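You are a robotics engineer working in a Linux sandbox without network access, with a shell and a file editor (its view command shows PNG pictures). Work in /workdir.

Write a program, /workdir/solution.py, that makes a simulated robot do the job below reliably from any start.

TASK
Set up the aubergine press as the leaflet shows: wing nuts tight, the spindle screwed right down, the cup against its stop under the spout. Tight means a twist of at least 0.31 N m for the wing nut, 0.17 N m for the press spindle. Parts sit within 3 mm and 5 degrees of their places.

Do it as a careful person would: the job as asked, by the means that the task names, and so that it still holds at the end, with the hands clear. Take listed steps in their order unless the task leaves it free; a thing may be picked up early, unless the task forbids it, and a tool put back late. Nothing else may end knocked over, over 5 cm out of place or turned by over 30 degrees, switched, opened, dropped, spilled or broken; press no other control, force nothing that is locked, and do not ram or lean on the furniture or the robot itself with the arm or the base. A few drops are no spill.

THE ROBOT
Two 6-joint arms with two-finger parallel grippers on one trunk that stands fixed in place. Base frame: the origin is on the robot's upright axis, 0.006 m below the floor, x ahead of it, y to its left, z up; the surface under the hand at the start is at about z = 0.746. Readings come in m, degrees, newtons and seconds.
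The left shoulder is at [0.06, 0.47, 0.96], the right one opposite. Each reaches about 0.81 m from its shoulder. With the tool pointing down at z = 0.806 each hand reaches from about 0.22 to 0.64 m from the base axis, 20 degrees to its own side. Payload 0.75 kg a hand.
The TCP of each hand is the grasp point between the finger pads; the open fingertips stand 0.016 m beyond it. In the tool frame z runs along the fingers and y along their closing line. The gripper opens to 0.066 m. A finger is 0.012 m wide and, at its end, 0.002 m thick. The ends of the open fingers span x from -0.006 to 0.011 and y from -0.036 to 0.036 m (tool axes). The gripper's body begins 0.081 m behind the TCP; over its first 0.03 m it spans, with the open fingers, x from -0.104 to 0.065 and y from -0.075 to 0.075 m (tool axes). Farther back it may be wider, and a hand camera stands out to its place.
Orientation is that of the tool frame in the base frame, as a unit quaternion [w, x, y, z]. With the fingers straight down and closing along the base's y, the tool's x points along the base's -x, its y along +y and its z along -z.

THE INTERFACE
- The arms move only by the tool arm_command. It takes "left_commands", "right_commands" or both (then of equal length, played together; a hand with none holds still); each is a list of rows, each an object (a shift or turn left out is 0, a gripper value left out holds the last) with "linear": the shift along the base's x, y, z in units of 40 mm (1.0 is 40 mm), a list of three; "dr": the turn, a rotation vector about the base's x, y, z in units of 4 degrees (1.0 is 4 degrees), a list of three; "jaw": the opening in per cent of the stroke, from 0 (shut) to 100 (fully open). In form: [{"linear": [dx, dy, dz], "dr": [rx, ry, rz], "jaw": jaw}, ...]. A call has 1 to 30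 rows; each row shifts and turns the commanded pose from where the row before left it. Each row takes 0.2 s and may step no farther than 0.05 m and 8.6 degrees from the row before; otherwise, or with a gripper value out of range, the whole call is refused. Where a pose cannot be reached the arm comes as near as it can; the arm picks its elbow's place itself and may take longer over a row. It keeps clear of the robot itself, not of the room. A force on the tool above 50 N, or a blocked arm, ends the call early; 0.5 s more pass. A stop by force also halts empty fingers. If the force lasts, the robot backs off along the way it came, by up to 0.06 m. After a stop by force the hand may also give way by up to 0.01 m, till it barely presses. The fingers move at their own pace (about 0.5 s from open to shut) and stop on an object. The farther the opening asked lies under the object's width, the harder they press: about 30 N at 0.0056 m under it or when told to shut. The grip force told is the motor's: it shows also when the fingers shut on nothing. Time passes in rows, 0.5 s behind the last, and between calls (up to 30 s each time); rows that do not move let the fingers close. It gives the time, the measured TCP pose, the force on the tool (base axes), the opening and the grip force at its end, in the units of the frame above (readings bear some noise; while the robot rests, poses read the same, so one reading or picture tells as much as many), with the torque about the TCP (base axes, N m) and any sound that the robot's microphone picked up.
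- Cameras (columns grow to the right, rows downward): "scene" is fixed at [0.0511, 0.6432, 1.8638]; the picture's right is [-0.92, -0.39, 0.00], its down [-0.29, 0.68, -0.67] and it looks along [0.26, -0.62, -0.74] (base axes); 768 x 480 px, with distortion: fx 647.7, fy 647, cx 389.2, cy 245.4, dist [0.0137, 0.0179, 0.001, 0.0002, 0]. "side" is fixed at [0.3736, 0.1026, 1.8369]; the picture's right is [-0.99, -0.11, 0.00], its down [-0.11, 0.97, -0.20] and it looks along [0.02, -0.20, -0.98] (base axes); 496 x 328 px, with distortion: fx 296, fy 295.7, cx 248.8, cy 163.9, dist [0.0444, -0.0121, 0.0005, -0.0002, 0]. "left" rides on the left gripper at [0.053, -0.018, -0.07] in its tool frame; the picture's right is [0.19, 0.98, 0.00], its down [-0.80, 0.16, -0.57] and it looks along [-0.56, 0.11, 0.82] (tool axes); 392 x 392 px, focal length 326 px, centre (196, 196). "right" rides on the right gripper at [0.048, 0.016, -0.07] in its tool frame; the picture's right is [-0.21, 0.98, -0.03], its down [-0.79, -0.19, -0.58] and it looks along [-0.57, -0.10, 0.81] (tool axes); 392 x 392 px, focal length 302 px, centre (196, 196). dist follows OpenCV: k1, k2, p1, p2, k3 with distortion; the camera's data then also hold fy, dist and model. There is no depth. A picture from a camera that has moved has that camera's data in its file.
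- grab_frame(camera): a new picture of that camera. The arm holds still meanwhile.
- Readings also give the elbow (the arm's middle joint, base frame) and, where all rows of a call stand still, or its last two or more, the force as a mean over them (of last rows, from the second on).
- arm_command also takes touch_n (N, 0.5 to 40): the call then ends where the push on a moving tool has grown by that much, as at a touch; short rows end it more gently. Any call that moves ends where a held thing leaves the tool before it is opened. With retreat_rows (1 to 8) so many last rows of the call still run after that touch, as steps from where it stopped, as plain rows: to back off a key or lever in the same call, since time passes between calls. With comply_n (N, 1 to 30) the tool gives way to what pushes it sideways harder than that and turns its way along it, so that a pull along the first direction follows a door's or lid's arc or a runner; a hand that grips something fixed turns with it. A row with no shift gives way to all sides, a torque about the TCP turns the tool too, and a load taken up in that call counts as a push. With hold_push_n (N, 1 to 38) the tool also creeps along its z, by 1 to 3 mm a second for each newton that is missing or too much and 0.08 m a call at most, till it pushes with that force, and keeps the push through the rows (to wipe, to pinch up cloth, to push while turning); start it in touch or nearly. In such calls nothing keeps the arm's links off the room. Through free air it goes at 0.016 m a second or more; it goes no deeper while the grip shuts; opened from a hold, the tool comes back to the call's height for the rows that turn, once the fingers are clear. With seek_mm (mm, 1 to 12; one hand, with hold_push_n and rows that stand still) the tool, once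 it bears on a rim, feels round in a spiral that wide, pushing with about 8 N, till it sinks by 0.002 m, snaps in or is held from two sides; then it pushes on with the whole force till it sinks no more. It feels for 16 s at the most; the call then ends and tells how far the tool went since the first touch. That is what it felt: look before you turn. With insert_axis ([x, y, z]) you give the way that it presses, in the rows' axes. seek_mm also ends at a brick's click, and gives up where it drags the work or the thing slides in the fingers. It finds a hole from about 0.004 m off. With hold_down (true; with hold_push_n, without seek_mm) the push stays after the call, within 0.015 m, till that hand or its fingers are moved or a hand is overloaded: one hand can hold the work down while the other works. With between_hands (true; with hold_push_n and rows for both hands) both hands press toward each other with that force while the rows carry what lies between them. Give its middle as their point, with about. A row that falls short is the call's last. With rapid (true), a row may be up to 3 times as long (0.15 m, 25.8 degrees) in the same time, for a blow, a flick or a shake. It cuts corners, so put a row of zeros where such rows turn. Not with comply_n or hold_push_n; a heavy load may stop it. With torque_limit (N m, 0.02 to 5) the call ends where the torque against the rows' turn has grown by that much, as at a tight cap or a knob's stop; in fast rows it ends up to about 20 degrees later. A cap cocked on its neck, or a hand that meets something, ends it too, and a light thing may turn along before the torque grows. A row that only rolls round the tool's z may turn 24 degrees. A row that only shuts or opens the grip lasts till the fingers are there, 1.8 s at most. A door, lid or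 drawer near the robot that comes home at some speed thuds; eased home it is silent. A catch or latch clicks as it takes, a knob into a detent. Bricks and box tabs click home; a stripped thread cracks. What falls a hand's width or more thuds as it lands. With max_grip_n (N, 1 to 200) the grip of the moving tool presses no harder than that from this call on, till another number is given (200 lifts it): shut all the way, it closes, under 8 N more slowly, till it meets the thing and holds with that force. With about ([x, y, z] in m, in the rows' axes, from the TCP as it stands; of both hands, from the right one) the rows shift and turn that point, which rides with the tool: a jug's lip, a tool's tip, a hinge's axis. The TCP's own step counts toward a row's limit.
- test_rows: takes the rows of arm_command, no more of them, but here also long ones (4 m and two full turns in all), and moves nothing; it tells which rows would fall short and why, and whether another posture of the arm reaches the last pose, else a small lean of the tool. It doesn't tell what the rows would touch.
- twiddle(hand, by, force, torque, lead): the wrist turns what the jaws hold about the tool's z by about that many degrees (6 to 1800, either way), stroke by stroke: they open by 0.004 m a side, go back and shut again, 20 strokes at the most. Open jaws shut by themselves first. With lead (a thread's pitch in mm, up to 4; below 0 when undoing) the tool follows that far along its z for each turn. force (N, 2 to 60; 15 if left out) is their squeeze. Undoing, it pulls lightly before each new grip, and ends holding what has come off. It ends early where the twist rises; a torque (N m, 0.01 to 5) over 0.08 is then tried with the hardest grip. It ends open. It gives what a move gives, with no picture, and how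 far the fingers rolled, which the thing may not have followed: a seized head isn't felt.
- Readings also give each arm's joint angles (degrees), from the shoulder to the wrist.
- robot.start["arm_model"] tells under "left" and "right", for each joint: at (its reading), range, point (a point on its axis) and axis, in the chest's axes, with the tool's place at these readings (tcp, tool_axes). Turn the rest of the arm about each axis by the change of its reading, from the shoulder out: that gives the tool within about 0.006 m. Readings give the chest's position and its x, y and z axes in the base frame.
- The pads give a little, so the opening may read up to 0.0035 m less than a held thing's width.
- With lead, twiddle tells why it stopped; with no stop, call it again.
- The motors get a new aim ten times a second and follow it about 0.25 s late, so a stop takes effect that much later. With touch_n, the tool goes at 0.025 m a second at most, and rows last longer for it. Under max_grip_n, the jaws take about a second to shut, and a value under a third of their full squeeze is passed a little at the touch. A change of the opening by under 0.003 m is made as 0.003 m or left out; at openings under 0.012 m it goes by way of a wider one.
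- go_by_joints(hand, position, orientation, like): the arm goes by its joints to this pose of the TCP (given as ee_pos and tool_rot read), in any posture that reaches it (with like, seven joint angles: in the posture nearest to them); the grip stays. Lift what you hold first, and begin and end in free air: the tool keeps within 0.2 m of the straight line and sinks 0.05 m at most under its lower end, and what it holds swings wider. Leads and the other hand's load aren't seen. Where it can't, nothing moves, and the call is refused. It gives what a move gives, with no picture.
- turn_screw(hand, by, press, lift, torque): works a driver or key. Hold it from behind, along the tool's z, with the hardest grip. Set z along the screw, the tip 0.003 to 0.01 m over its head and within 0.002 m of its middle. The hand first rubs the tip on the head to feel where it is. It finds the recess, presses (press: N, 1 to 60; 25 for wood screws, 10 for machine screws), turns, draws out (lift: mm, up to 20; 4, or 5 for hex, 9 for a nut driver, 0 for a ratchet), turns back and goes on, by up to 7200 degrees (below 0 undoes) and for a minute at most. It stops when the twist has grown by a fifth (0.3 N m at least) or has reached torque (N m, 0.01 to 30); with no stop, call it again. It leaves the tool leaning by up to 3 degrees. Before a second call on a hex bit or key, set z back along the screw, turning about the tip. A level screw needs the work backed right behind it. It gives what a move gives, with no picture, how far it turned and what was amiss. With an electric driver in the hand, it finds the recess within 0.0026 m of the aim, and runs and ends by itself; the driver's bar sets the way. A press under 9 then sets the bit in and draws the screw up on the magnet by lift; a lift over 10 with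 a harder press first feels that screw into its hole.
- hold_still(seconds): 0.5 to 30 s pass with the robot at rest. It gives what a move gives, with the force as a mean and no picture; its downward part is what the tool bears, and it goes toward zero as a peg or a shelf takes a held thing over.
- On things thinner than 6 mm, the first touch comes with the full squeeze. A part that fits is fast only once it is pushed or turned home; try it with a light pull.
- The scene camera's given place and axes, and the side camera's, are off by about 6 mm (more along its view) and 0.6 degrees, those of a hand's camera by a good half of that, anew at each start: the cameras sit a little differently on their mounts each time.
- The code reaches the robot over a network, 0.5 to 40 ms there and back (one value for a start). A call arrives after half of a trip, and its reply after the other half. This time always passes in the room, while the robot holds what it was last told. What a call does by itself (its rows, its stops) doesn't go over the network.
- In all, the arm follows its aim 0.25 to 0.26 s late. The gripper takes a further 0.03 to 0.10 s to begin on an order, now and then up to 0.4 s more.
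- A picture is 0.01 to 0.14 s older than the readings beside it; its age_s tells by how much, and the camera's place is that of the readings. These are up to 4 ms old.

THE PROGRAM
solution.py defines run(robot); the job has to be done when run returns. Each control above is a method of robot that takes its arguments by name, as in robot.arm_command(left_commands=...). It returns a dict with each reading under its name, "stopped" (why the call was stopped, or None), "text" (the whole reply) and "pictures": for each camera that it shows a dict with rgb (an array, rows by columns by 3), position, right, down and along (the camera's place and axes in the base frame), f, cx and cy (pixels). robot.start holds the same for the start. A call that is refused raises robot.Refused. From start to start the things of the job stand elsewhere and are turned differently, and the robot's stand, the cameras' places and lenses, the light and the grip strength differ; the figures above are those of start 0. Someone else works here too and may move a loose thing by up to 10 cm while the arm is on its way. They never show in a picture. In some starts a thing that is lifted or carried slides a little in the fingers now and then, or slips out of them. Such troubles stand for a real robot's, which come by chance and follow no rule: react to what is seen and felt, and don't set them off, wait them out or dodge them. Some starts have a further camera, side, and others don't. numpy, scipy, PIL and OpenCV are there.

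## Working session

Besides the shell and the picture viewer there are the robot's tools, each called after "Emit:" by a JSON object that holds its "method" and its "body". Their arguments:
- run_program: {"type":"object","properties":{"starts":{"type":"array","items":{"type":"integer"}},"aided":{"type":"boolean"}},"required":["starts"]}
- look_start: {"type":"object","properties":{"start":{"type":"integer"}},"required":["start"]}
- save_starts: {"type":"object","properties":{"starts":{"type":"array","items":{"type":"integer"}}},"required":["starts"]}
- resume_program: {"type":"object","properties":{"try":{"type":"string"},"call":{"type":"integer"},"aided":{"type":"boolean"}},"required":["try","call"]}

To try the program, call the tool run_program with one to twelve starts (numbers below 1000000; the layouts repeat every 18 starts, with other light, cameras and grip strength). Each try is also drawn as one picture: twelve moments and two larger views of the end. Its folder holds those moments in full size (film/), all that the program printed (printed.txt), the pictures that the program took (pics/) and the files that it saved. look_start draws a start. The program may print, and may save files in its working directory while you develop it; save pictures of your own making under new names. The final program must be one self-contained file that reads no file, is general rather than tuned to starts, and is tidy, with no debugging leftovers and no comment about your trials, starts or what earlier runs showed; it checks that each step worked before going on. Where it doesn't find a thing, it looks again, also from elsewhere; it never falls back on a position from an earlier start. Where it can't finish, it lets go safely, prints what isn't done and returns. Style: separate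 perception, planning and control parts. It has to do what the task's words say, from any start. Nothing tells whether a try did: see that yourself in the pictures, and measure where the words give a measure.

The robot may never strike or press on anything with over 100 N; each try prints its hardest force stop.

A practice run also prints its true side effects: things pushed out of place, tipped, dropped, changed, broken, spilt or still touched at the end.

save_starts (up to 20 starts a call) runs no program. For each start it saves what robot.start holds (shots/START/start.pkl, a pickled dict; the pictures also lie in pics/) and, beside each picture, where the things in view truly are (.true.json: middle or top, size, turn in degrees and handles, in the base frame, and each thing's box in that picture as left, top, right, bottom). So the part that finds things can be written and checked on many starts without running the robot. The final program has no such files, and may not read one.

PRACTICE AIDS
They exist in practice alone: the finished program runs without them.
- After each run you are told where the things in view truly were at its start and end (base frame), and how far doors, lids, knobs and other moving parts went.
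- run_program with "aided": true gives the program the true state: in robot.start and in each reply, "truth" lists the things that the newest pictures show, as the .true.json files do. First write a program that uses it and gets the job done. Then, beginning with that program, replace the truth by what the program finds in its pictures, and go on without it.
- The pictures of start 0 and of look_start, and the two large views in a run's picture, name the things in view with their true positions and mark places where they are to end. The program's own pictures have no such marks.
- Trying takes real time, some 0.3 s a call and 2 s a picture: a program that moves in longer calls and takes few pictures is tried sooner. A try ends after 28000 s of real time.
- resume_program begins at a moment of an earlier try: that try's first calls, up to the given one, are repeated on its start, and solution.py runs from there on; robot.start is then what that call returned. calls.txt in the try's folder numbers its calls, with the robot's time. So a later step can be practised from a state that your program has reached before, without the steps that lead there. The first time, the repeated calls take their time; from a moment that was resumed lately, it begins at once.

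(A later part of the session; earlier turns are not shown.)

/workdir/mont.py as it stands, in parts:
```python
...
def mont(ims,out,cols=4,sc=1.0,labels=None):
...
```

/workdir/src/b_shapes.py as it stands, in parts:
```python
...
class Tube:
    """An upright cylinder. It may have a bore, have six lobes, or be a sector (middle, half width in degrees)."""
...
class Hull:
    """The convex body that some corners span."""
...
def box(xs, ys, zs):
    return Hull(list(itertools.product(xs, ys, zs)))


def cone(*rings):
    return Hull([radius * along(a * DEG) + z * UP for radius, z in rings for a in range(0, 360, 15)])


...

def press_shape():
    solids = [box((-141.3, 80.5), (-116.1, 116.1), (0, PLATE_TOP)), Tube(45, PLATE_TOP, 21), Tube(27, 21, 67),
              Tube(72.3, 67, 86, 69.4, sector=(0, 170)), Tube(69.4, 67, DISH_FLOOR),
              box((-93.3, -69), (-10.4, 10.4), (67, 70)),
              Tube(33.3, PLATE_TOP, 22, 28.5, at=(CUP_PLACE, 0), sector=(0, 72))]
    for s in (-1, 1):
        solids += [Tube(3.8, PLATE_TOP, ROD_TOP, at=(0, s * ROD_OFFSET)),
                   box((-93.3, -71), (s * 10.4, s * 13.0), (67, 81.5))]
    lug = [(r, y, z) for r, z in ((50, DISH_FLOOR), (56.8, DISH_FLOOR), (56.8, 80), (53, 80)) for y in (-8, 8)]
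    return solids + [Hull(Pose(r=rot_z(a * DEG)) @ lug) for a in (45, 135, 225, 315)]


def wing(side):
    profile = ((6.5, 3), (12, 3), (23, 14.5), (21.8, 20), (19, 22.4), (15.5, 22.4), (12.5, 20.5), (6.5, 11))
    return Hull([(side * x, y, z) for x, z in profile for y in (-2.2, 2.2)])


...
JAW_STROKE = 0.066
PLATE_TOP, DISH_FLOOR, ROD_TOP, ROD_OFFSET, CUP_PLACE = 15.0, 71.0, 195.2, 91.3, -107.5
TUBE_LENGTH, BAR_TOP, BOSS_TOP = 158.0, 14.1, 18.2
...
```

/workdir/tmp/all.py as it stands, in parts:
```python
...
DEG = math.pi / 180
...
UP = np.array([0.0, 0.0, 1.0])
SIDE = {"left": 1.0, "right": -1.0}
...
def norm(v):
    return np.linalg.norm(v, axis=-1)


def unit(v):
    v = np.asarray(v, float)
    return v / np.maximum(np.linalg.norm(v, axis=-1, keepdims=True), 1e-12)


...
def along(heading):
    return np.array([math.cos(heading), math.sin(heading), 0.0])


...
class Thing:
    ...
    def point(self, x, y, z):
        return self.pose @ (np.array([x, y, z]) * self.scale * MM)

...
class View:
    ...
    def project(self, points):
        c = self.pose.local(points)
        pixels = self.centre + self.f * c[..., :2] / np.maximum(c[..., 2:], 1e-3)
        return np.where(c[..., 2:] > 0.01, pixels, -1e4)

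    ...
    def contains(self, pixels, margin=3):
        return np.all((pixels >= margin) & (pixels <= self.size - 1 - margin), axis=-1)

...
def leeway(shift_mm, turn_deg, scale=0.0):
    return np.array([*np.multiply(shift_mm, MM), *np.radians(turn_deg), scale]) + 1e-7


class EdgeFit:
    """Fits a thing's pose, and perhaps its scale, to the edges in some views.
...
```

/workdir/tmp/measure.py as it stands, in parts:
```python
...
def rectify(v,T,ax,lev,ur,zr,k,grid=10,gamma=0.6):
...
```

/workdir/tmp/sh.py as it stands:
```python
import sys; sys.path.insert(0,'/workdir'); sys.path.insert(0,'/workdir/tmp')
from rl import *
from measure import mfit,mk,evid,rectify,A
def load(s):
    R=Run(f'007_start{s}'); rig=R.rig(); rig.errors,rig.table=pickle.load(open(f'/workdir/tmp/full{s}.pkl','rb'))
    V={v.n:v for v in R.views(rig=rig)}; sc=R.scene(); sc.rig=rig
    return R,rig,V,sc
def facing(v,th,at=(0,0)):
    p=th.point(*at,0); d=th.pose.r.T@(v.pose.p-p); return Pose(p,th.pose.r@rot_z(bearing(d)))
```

View /workdir/tmp/a.png

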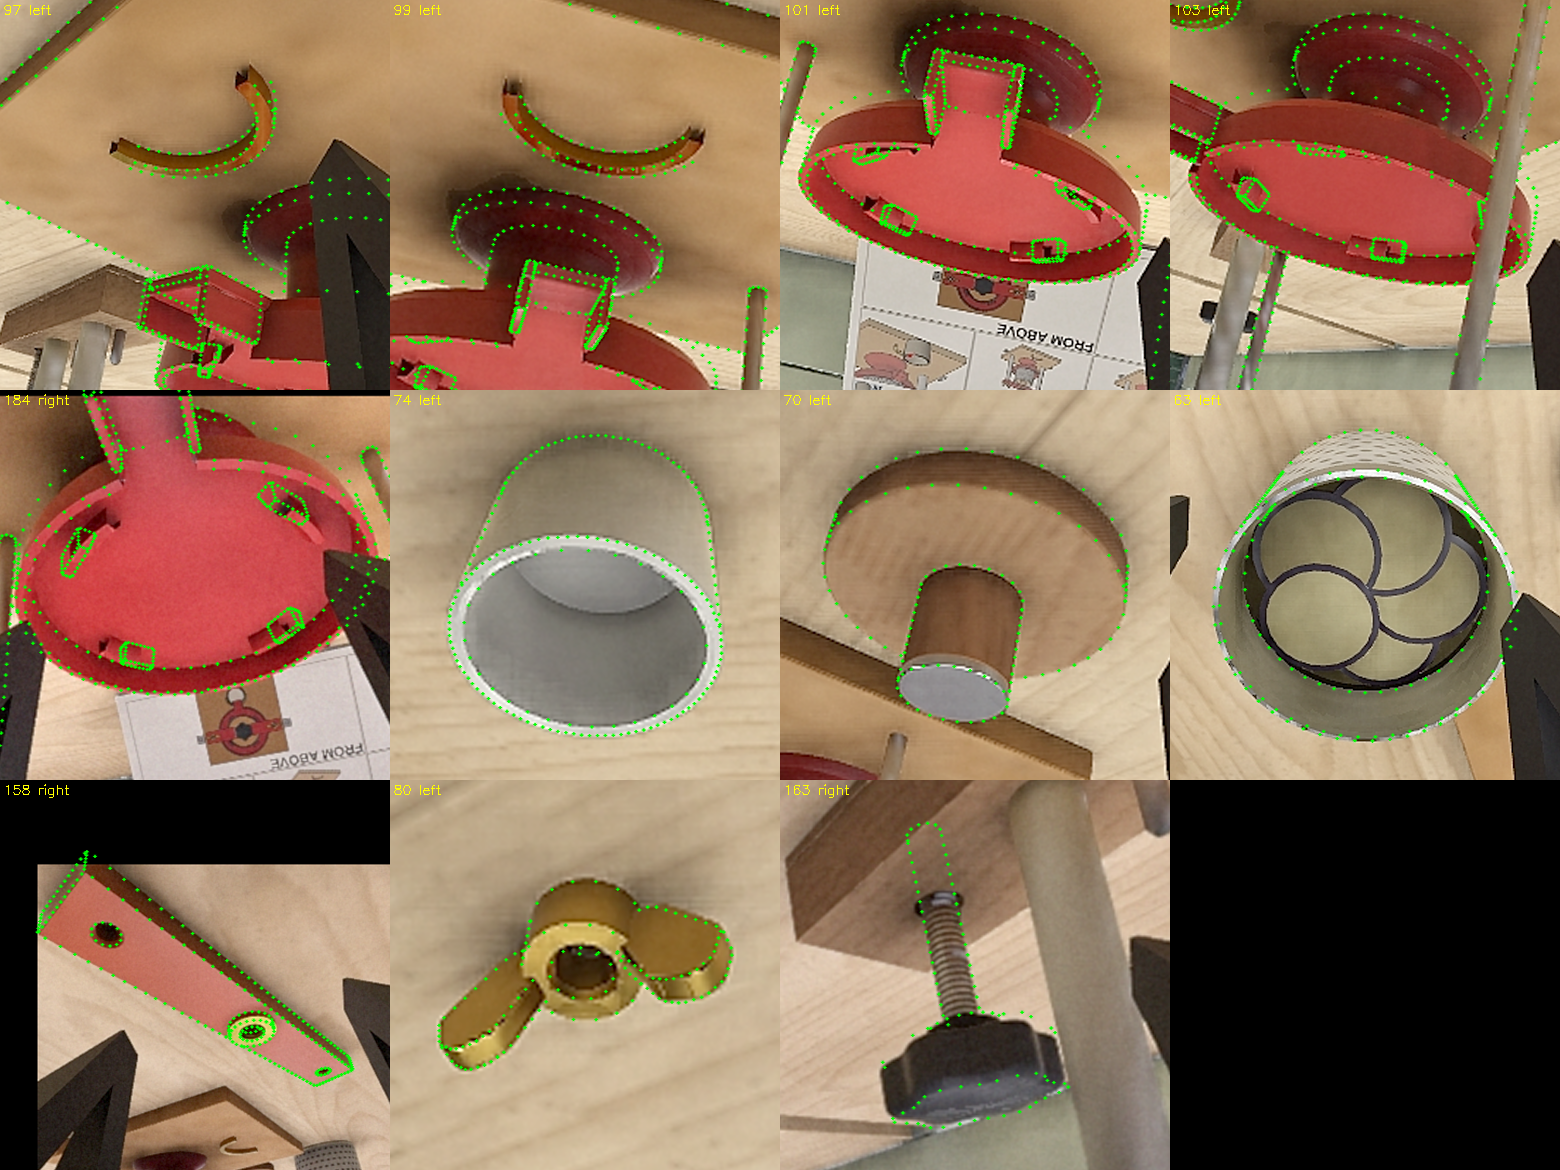

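```bash
cd /workdir && python3 -c "
exec(open('tmp/sh.py').read())
ims=[]
for s in (0,3):
    R,rig,V,sc=load(s); T=sc.things; C=[v for v in V.values() if v.name in SIDE]
    pr=EdgeFit(rig,T['press'],C,leeway((2,2,1),(0,0,1),0.005)).thing
    for c,z,ur,zr in ((pr.point(0,0,75),80,(-75,75),(75,-75)),(pr.point(-100,0,20),21.3,(-150,-50),(50,-50))):
        vs=sorted([v for v in C if v.contains(v.project(c),70)],key=lambda v:norm(v.pose.p-c)/unit(v.pose.p-c)[2])
        for v in vs[:2 if z>50 else 1]: ims.append(rectify(v,pr.pose,2,z,ur,zr,500/(ur[1]-ur[0]),10))
mont(ims,'tmp/a.png',3)
"
```

```text
(no output)
```

View /workdir/tmp/a.png

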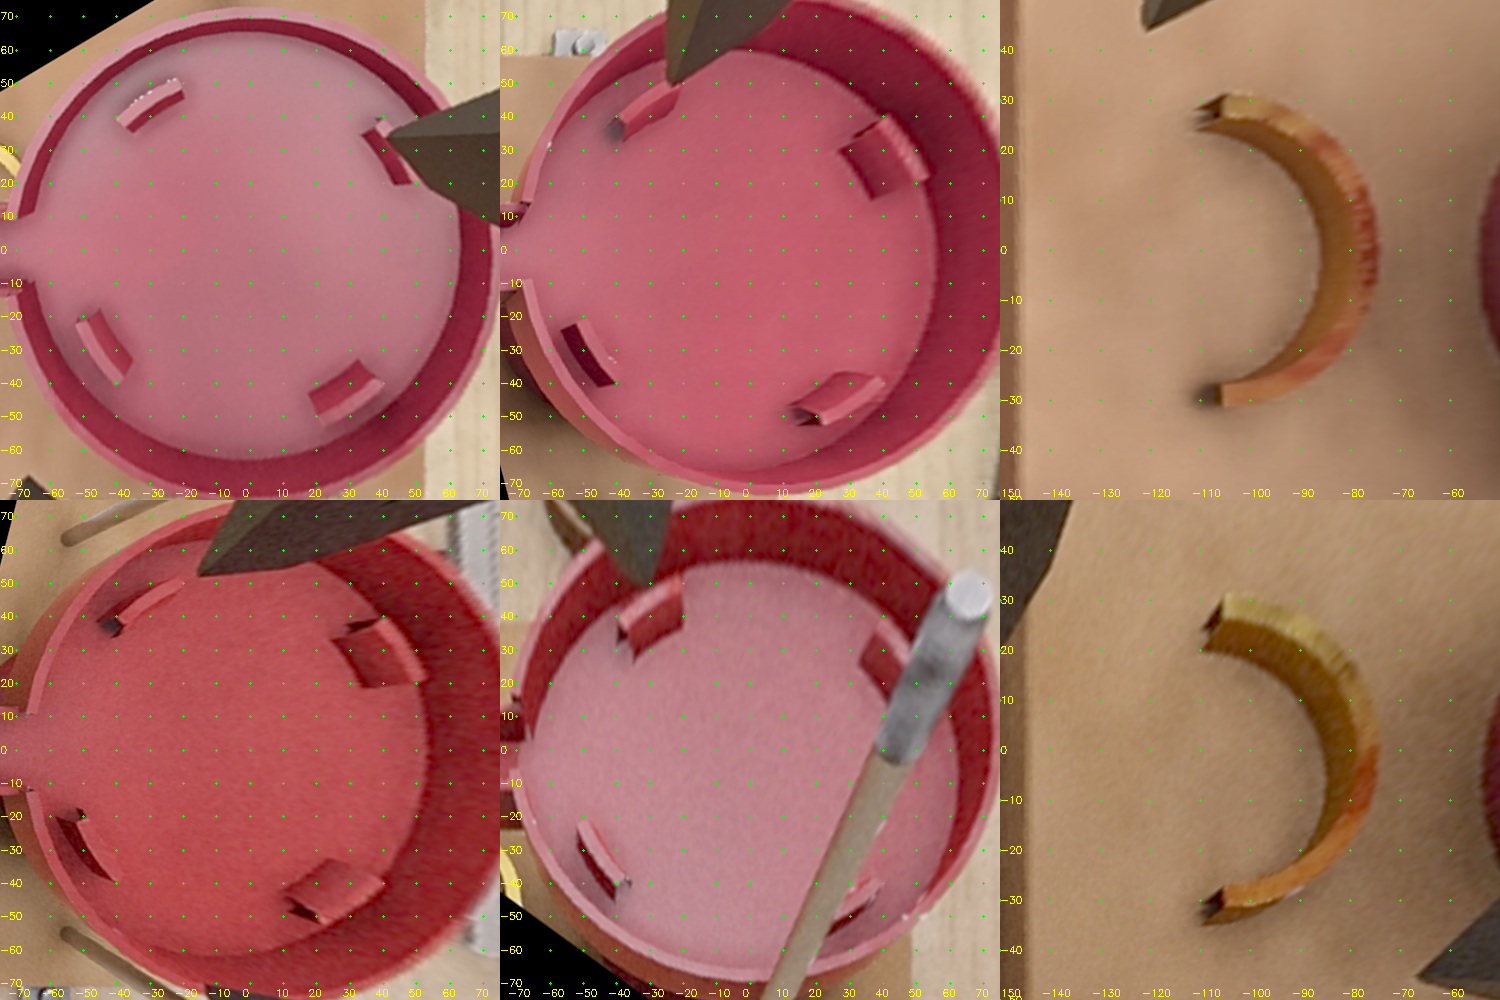

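```bash
cd /workdir && python3 - <<'EOF'
s=open('src/b_shapes.py').read()
old=s[s.index('def press_shape'):s.index('def wing')]
new='''def press_shape():
    solids = [box((-141.4, 80.4), (-116.1, 116.1), (0, PLATE_TOP)), cone((45, PLATE_TOP), (43, 22), (26, 27)),
              Tube(25.8, 22, 68), cone((68.6, 67.5), (72.6, 86)), Tube(69.6, 85, 86),
              box((-92.9, -69), (-10.4, 10.4), (67.4, 70.5)),
              Tube(31.2, PLATE_TOP, 21.3, 26.7, at=(CUP_PLACE, 0), sector=(0, 90))]
    for s in (-1, 1):
        solids += [Tube(3.7, PLATE_TOP, ROD_TOP, at=(0, s * ROD_OFFSET)),
                   box((-92.9, -70), (s * 10.4, s * 13.0), (67.4, 81.7))]
    return solids


'''
s=s.replace(old,new).replace("15.0, 71.0, 195.2, 91.3, -107.5","15.0, 71.3, 195.4, 91.3, -105.3")
s=s.replace("Hull([radius * along(a * DEG) + z * UP for radius, z in rings for a in range(0, 360, 15)])","Hull([1.004 * radius * along(a * DEG) + z * UP for radius, z in rings for a in range(0, 360, 12)])")
open('src/b_shapes.py','w').write(s)
EOF
sed -n '/^\[103\] goal/,/^\[151\] left/p' runs/007_start3/printed.txt | cut -c1-160;  sed -n '/^\[157\] arr/,/^\[167\] sett/p' runs/007_start0/printed.txt | cut -c1-160
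```

```text
[103] goal [44.72 34.4  66.14 -3.98 30.86 -0.39]
[104] arrived [-0.25  1.98 -2.64] [ 0.14 -0.09  0.29]
[105]    nudge step [ 0.    0.    0.   -0.7   0.69  0.66] got [ 0.   -0.07  0.1  -0.59  0.45  1.01] miss [ 0.03  0.27 -1.44] 0.6 push 0.0
[105] settled [ 0.03  0.27 -1.44] [-0.06 -0.57 -0.27] [ 0.   -0.03  0.04  0.04 -0.09  0.14]
[106]    nudge step [ 0.    0.33  0.    0.    0.   -0.44] got [ 0.06  0.64 -0.23  0.06  0.26 -0.44] miss [0.23 1.17 2.33] 1.1 push 0.0
[107]    nudge step [ 0.    0.26  0.   -0.54  0.3   0.45] got [-0.01  0.54  0.03  0.06  0.24 -0.01] miss [0.53 0.89 3.15] 1.9 push 0.0
[108]    nudge step [ 0.    0.32  0.   -0.55  0.    0.41] got [ 0.06  0.61  0.11 -0.35 -0.1   0.28] miss [0.51 0.97 3.68] 2.5 push 0.0
[109]    nudge step [ 0.    0.    0.   -0.57  0.    0.5 ] got [-0.02  0.21 -0.14 -0.42 -0.09  0.25] miss [-0.68  0.76  0.86] 2.5 push 0.0
[110]    nudge step [ 0.   -0.1   0.    0.    0.36  0.  ] got [ 0.06  0.25  0.08  0.06  0.73 -0.08] miss [ 1.29 -0.06  5.36] 3.6 push 0.0
[110] left -6.218417019589917 [-12.9, 14.4, -3.0]
[110] goal [40.38 29.54 73.85 -4.03 32.98 -0.3 ]
[111] arrived [-0.6   0.79 -0.74] [-0.05 -0.17  0.23]
[112]    nudge step [0.   0.   0.   0.   0.36 0.  ] got [ 0.01 -0.1   0.08  0.25  0.75 -0.19] miss [ 1.46 -0.17  0.58] 1.0 push 0.0
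[113]    nudge step [ 0.    0.    0.   -0.42 -0.49  0.46] got [-0.13  0.05 -0.15  0.34  0.06 -0.34] miss [ 0.64 -0.48  0.15] 1.0 push 0.0
[114]    nudge step [ 0.    0.    0.    0.   -0.32  0.  ] got [ 0.07  0.   -0.18 -0.36 -0.4   0.21] miss [-0.57  0.62 -2.15] 0.5 push 0.0
[115]    nudge step [0.   0.1  0.   0.   0.33 0.21] got [-0.01  0.62 -0.28  0.21  0.51 -0.01] miss [-0.35  0.86  3.88] 1.2 push 0.0
[116]    nudge step [ 0.   -0.44  0.   -0.24  0.24  0.24] got [ 0.05 -0.03 -0.4  -0.6   0.43  0.66] miss [-1.07  0.58  1.55] 1.1 push 0.0
[117]    nudge step [ 0.   -0.27  0.    0.    0.4   0.  ] got [-0.06 -0.37 -0.01  0.26  0.06 -0.43] miss [-0.96  0.25 -2.4 ] 0.8 push 0.0
[118]    nudge step [0.   0.1  0.   0.2  0.34 0.  ] got [ 0.03  0.41 -0.17  0.17  0.62  0.05] miss [0.07 0.29 2.33] 1.7 push 0.0
[119]    nudge step [ 0.   -0.26  0.    0.    0.    0.  ] got [ 0.    0.01 -0.35 -0.    0.09  0.11] miss [-0.71  0.96  0.01] 1.5 push 0.0
[120]    nudge step [ 0.   -0.15  0.   -0.15  0.39  0.  ] got [ 0.02 -0.05 -0.07  0.05  0.51 -0.1 ] miss [0.33 0.55 0.13] 1.9 push 0.0
[121]    nudge step [ 0.    0.    0.   -0.31  0.    0.  ] got [ 0.03 -0.1   0.16 -0.94 -0.39  0.5 ] miss [-0.95 -0.42 -0.68] 1.5 push 0.0
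[122]    nudge step [ 0.    0.    0.    0.46  0.   -0.2 ] got [-0.03  0.03 -0.11  0.68  0.18 -0.13] miss [-0.27  0.3  -0.75] 1.6 push 0.0
[122] settled [-0.27  0.3  -0.75] [-0.73 -1.46 -0.06] [-0.01  0.53 -0.55  0.25  0.38 -0.  ]
[123]    nudge step [ 0.    0.31  0.    0.    0.17 -0.29] got [ 0.02  0.05  0.16 -0.13  0.11 -0.4 ] miss [ 0.34 -0.25 -1.96] 1.9 push 0.0
[124]    nudge step [0.   0.35 0.   0.   0.   0.24] got [-0.01  0.02 -0.03  0.01  0.01 -0.01] miss [ 0.24 -0.25 -4.  ] 1.9 push 0.0
[125]    nudge step [0.   0.35 0.   0.   0.   0.25] got [ 0.    0.3   0.36  0.29 -0.36 -0.09] miss [0.87 0.07 1.19] 2.2 push 0.5
[126]    nudge step [ 0.    0.39  0.   -0.31 -0.25  0.36] got [-0.05  0.24  0.01  0.17 -0.14 -0.25] miss [ 0.44  0.17 -1.61] 2.4 push 0.2
[127]    nudge step [ 0.    0.34  0.   -0.21  0.    0.36] got [ 0.03 -0.07  0.38 -0.19 -0.41  0.28] miss [ 0.71 -0.06 -2.98] 2.2 push 0.2
[128]    nudge step [ 0.    0.39  0.   -0.21 -0.24  0.27] got [ 0.    0.21 -0.14 -0.01  0.22 -0.07] miss [ 0.72 -0.01 -2.18] 2.5 push 0.2
[129]    nudge step [ 0.    0.39  0.   -0.23 -0.24  0.36] got [-0.02  0.14  0.03 -0.11 -0.32  0.13] miss [-0.1   0.14 -3.  ] 2.4 push 0.2
[130]    nudge step [0.   0.34 0.   0.   0.   0.  ] got [ 0.03  0.13  0.21 -0.19 -0.25  0.09] miss [-0.03  0.04 -1.57] 2.5 push 0.2
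[131]    nudge step [0.   0.34 0.   0.   0.   0.21] got [-0.05  0.08  0.05  0.11 -0.03 -0.11] miss [-0.14 -0.25 -2.8 ] 2.6 push 0.2
[132]    nudge step [0.   0.31 0.   0.   0.   0.19] got [ 0.01  0.08  0.09 -0.09 -0.27  0.08] miss [-0.46 -0.08 -2.76] 2.4 push 0.2
[133]    nudge step [0.   0.23 0.   0.18 0.   0.  ] got [ 0.    0.09  0.    0.41  0.02 -0.13] miss [ 0.11  0.54 -1.7 ] 2.6 push 0.2
[134]    nudge step [ 0.    0.13  0.   -0.25  0.    0.2 ] got [ 0.02  0.01  0.28 -0.54 -0.4   0.37] miss [-0.4  -0.1  -0.55] 2.4 push 0.2
[135]    nudge step [0.   0.03 0.   0.17 0.   0.  ] got [ 0.02 -0.    0.   -0.02 -0.    0.03] miss [-0.3  -0.   -0.55] 2.4 push 0.2
[136]    nudge step [0.   0.03 0.   0.   0.   0.  ] got [ 0.1   0.4   0.05 -0.36 -0.28  0.51] miss [-0.42  0.7   3.6 ] 2.6 push 0.6
[137]    nudge step [ 0.   -0.08  0.    0.    0.25  0.  ] got [ 0.07 -0.01  0.15 -0.21 -0.    0.2 ] miss [0.3  0.63 1.03] 2.7 push 0.3
[138]    nudge step [ 0.   -0.02  0.   -0.35  0.    0.28] got [ 0.03  0.21  0.01 -0.56 -0.33  0.4 ] miss [-0.81  0.59  1.56] 2.7 push 0.3
[138] left -6.189280158945043 [2.2, -0.6, 5.4]
[138] goal [38.13 34.52 53.49 -3.73 63.34 -0.6 ]
[139] arrived [ 0.63 -0.76 -1.94] [ 0.29  0.23 -0.06]
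[140]    nudge step [ 0.    0.23  0.    0.   -0.24  0.  ] got [-0.04  0.03  0.05  0.02 -0.08 -0.04] miss [ 0.32 -0.96 -1.44] 0.4 push 0.0
[141]    nudge step [ 0.    0.18  0.    0.18 -0.21 -0.18] got [-0.01  0.28  0.01  0.34 -0.15 -0.18] miss [0.39 0.25 1.41] 0.4 push 0.0
[141] settled [0.39 0.25 1.41] [ 0.4  -0.04  0.1 ] [-0.03  0.49 -0.53  0.32  0.47 -0.02]
[142]    nudge step [0.   0.36 0.   0.   0.   0.  ] got [ 0.03  0.17 -0.07 -0.18 -0.29 -0.07] miss [-0.72  0.82 -3.18] 0.5 push 0.0
[143]    nudge step [0.   0.3  0.   0.   0.44 0.  ] got [-0.    0.21  0.25 -0.1   0.06  0.07] miss [-0.33  0.18  0.16] 0.2 push 0.0
[144]    nudge step [0.   0.33 0.   0.   0.2  0.  ] got [-0.02  0.21  0.06 -0.01  0.01 -0.08] miss [-0.43  0.01 -1.28] 0.4 push 0.0
[145]    nudge step [0.   0.33 0.   0.   0.18 0.  ] got [ 0.02  0.24 -0.02 -0.18  0.07  0.07] miss [-0.63 -0.16 -1.45] 0.7 push 0.0
[146]    nudge step [0.   0.33 0.   0.17 0.19 0.  ] got [-0.01  0.21  0.09  0.07 -0.06  0.02] miss [-0.65 -0.04 -1.2 ] 0.9 push 0.0
[147]    nudge step [0.   0.32 0.   0.   0.21 0.  ] got [-0.04  0.37 -0.28  0.05  0.26 -0.17] miss [-1.04 -0.1  -1.48] 1.3 push 0.0
[148]    nudge step [0.   0.22 0.   0.23 0.27 0.  ] got [ 0.07 -0.12  0.3   0.05 -0.22  0.18] miss [-0.25  0.39 -2.64] 1.2 push 0.0
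[149]    nudge step [0.   0.2  0.   0.   0.16 0.  ] got [-0.02  0.78 -0.15  0.1   0.34 -0.07] miss [-0.06  0.4   5.31] 2.2 push 0.5
[150]    nudge step [ 0.   -0.03  0.    0.    0.    0.  ] got [ 0.01 -0.05  0.1  -0.05 -0.16  0.03] miss [-0.17  0.49 -0.1 ] 2.1 push 0.2
[151]    nudge step [ 0.   -0.03  0.    0.    0.    0.  ] got [-0.09  0.55 -0.04  0.14  0.08 -0.18] miss [-0.59  0.15  5.82] 2.7 push 0.6
[151] left -11.03811737623117 [-9.3, 8.2, -0.7]
[157] arrived [ 1.52 -0.02 -2.37] [ 0.03  0.13 -0.3 ]
[158]    nudge step [ 0.    0.46  0.   -0.42 -0.45  0.66] got [ 0.05  0.15  0.05 -0.91 -0.06  1.03] miss [ 1.26  0.67 -0.96] 0.2 push 0.0
[159]    nudge step [ 0.    0.29  0.    0.17 -0.49  0.  ] got [ 0.01  0.03 -0.03 -0.43 -0.14  0.72] miss [ 0.65  0.92 -1.3 ] 0.3 push 0.0
[160]    nudge step [ 0.    0.27  0.    0.54 -0.3  -0.68] got [ 0.03  0.1   0.05 -0.06 -0.26  0.06] miss [ 0.27  0.64 -0.8 ] 0.4 push 0.0
[161]    nudge step [ 0.    0.17  0.    0.44  0.   -0.58] got [-0.04  0.07 -0.02  1.49  0.01 -1.63] miss [ 0.67 -0.75 -0.36] 0.3 push 0.0
[162]    nudge step [ 0.    0.1   0.   -0.78  0.    0.76] got [-0.03  0.06 -0.04  0.19  0.14 -0.28] miss [ 0.77 -0.71  0.16] 0.3 push 0.0
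[163]    nudge step [ 0.    0.    0.   -0.76 -0.19  0.82] got [ 0.02  0.    0.03 -0.82 -0.68  0.97] miss [-0.92 -0.43 -1.22] 0.6 push 0.0
[164]    nudge step [0.   0.   0.   0.   0.43 0.  ] got [-0.   -0.01  0.05  0.34 -0.05 -0.28] miss [-0.7  -0.73 -1.09] 0.7 push 0.0
[165]    nudge step [ 0.    0.    0.   -0.41  0.39  0.26] got [ 0.01 -0.03 -0.02 -1.28  0.78  0.89] miss [0.54 1.21 0.49] 0.4 push 0.0
[166]    nudge step [ 0.    0.    0.    0.8  -0.36 -0.55] got [-0.08  0.06 -0.08  0.55 -0.37 -0.69] miss [-0.69  0.68 -0.56] 0.5 push 0.0
[167]    nudge step [ 0.    0.    0.    0.74  0.18 -0.37] got [ 0.04  0.    0.01  0.83  0.16 -0.23] miss [ 0.16 -0.36 -0.08] 0.3 push 0.0
[167] settled [ 0.16 -0.36 -0.08] [-0.25  0.04  0.06] [ 0.   -0.35  0.   -0.16  0.13  0.09]
```

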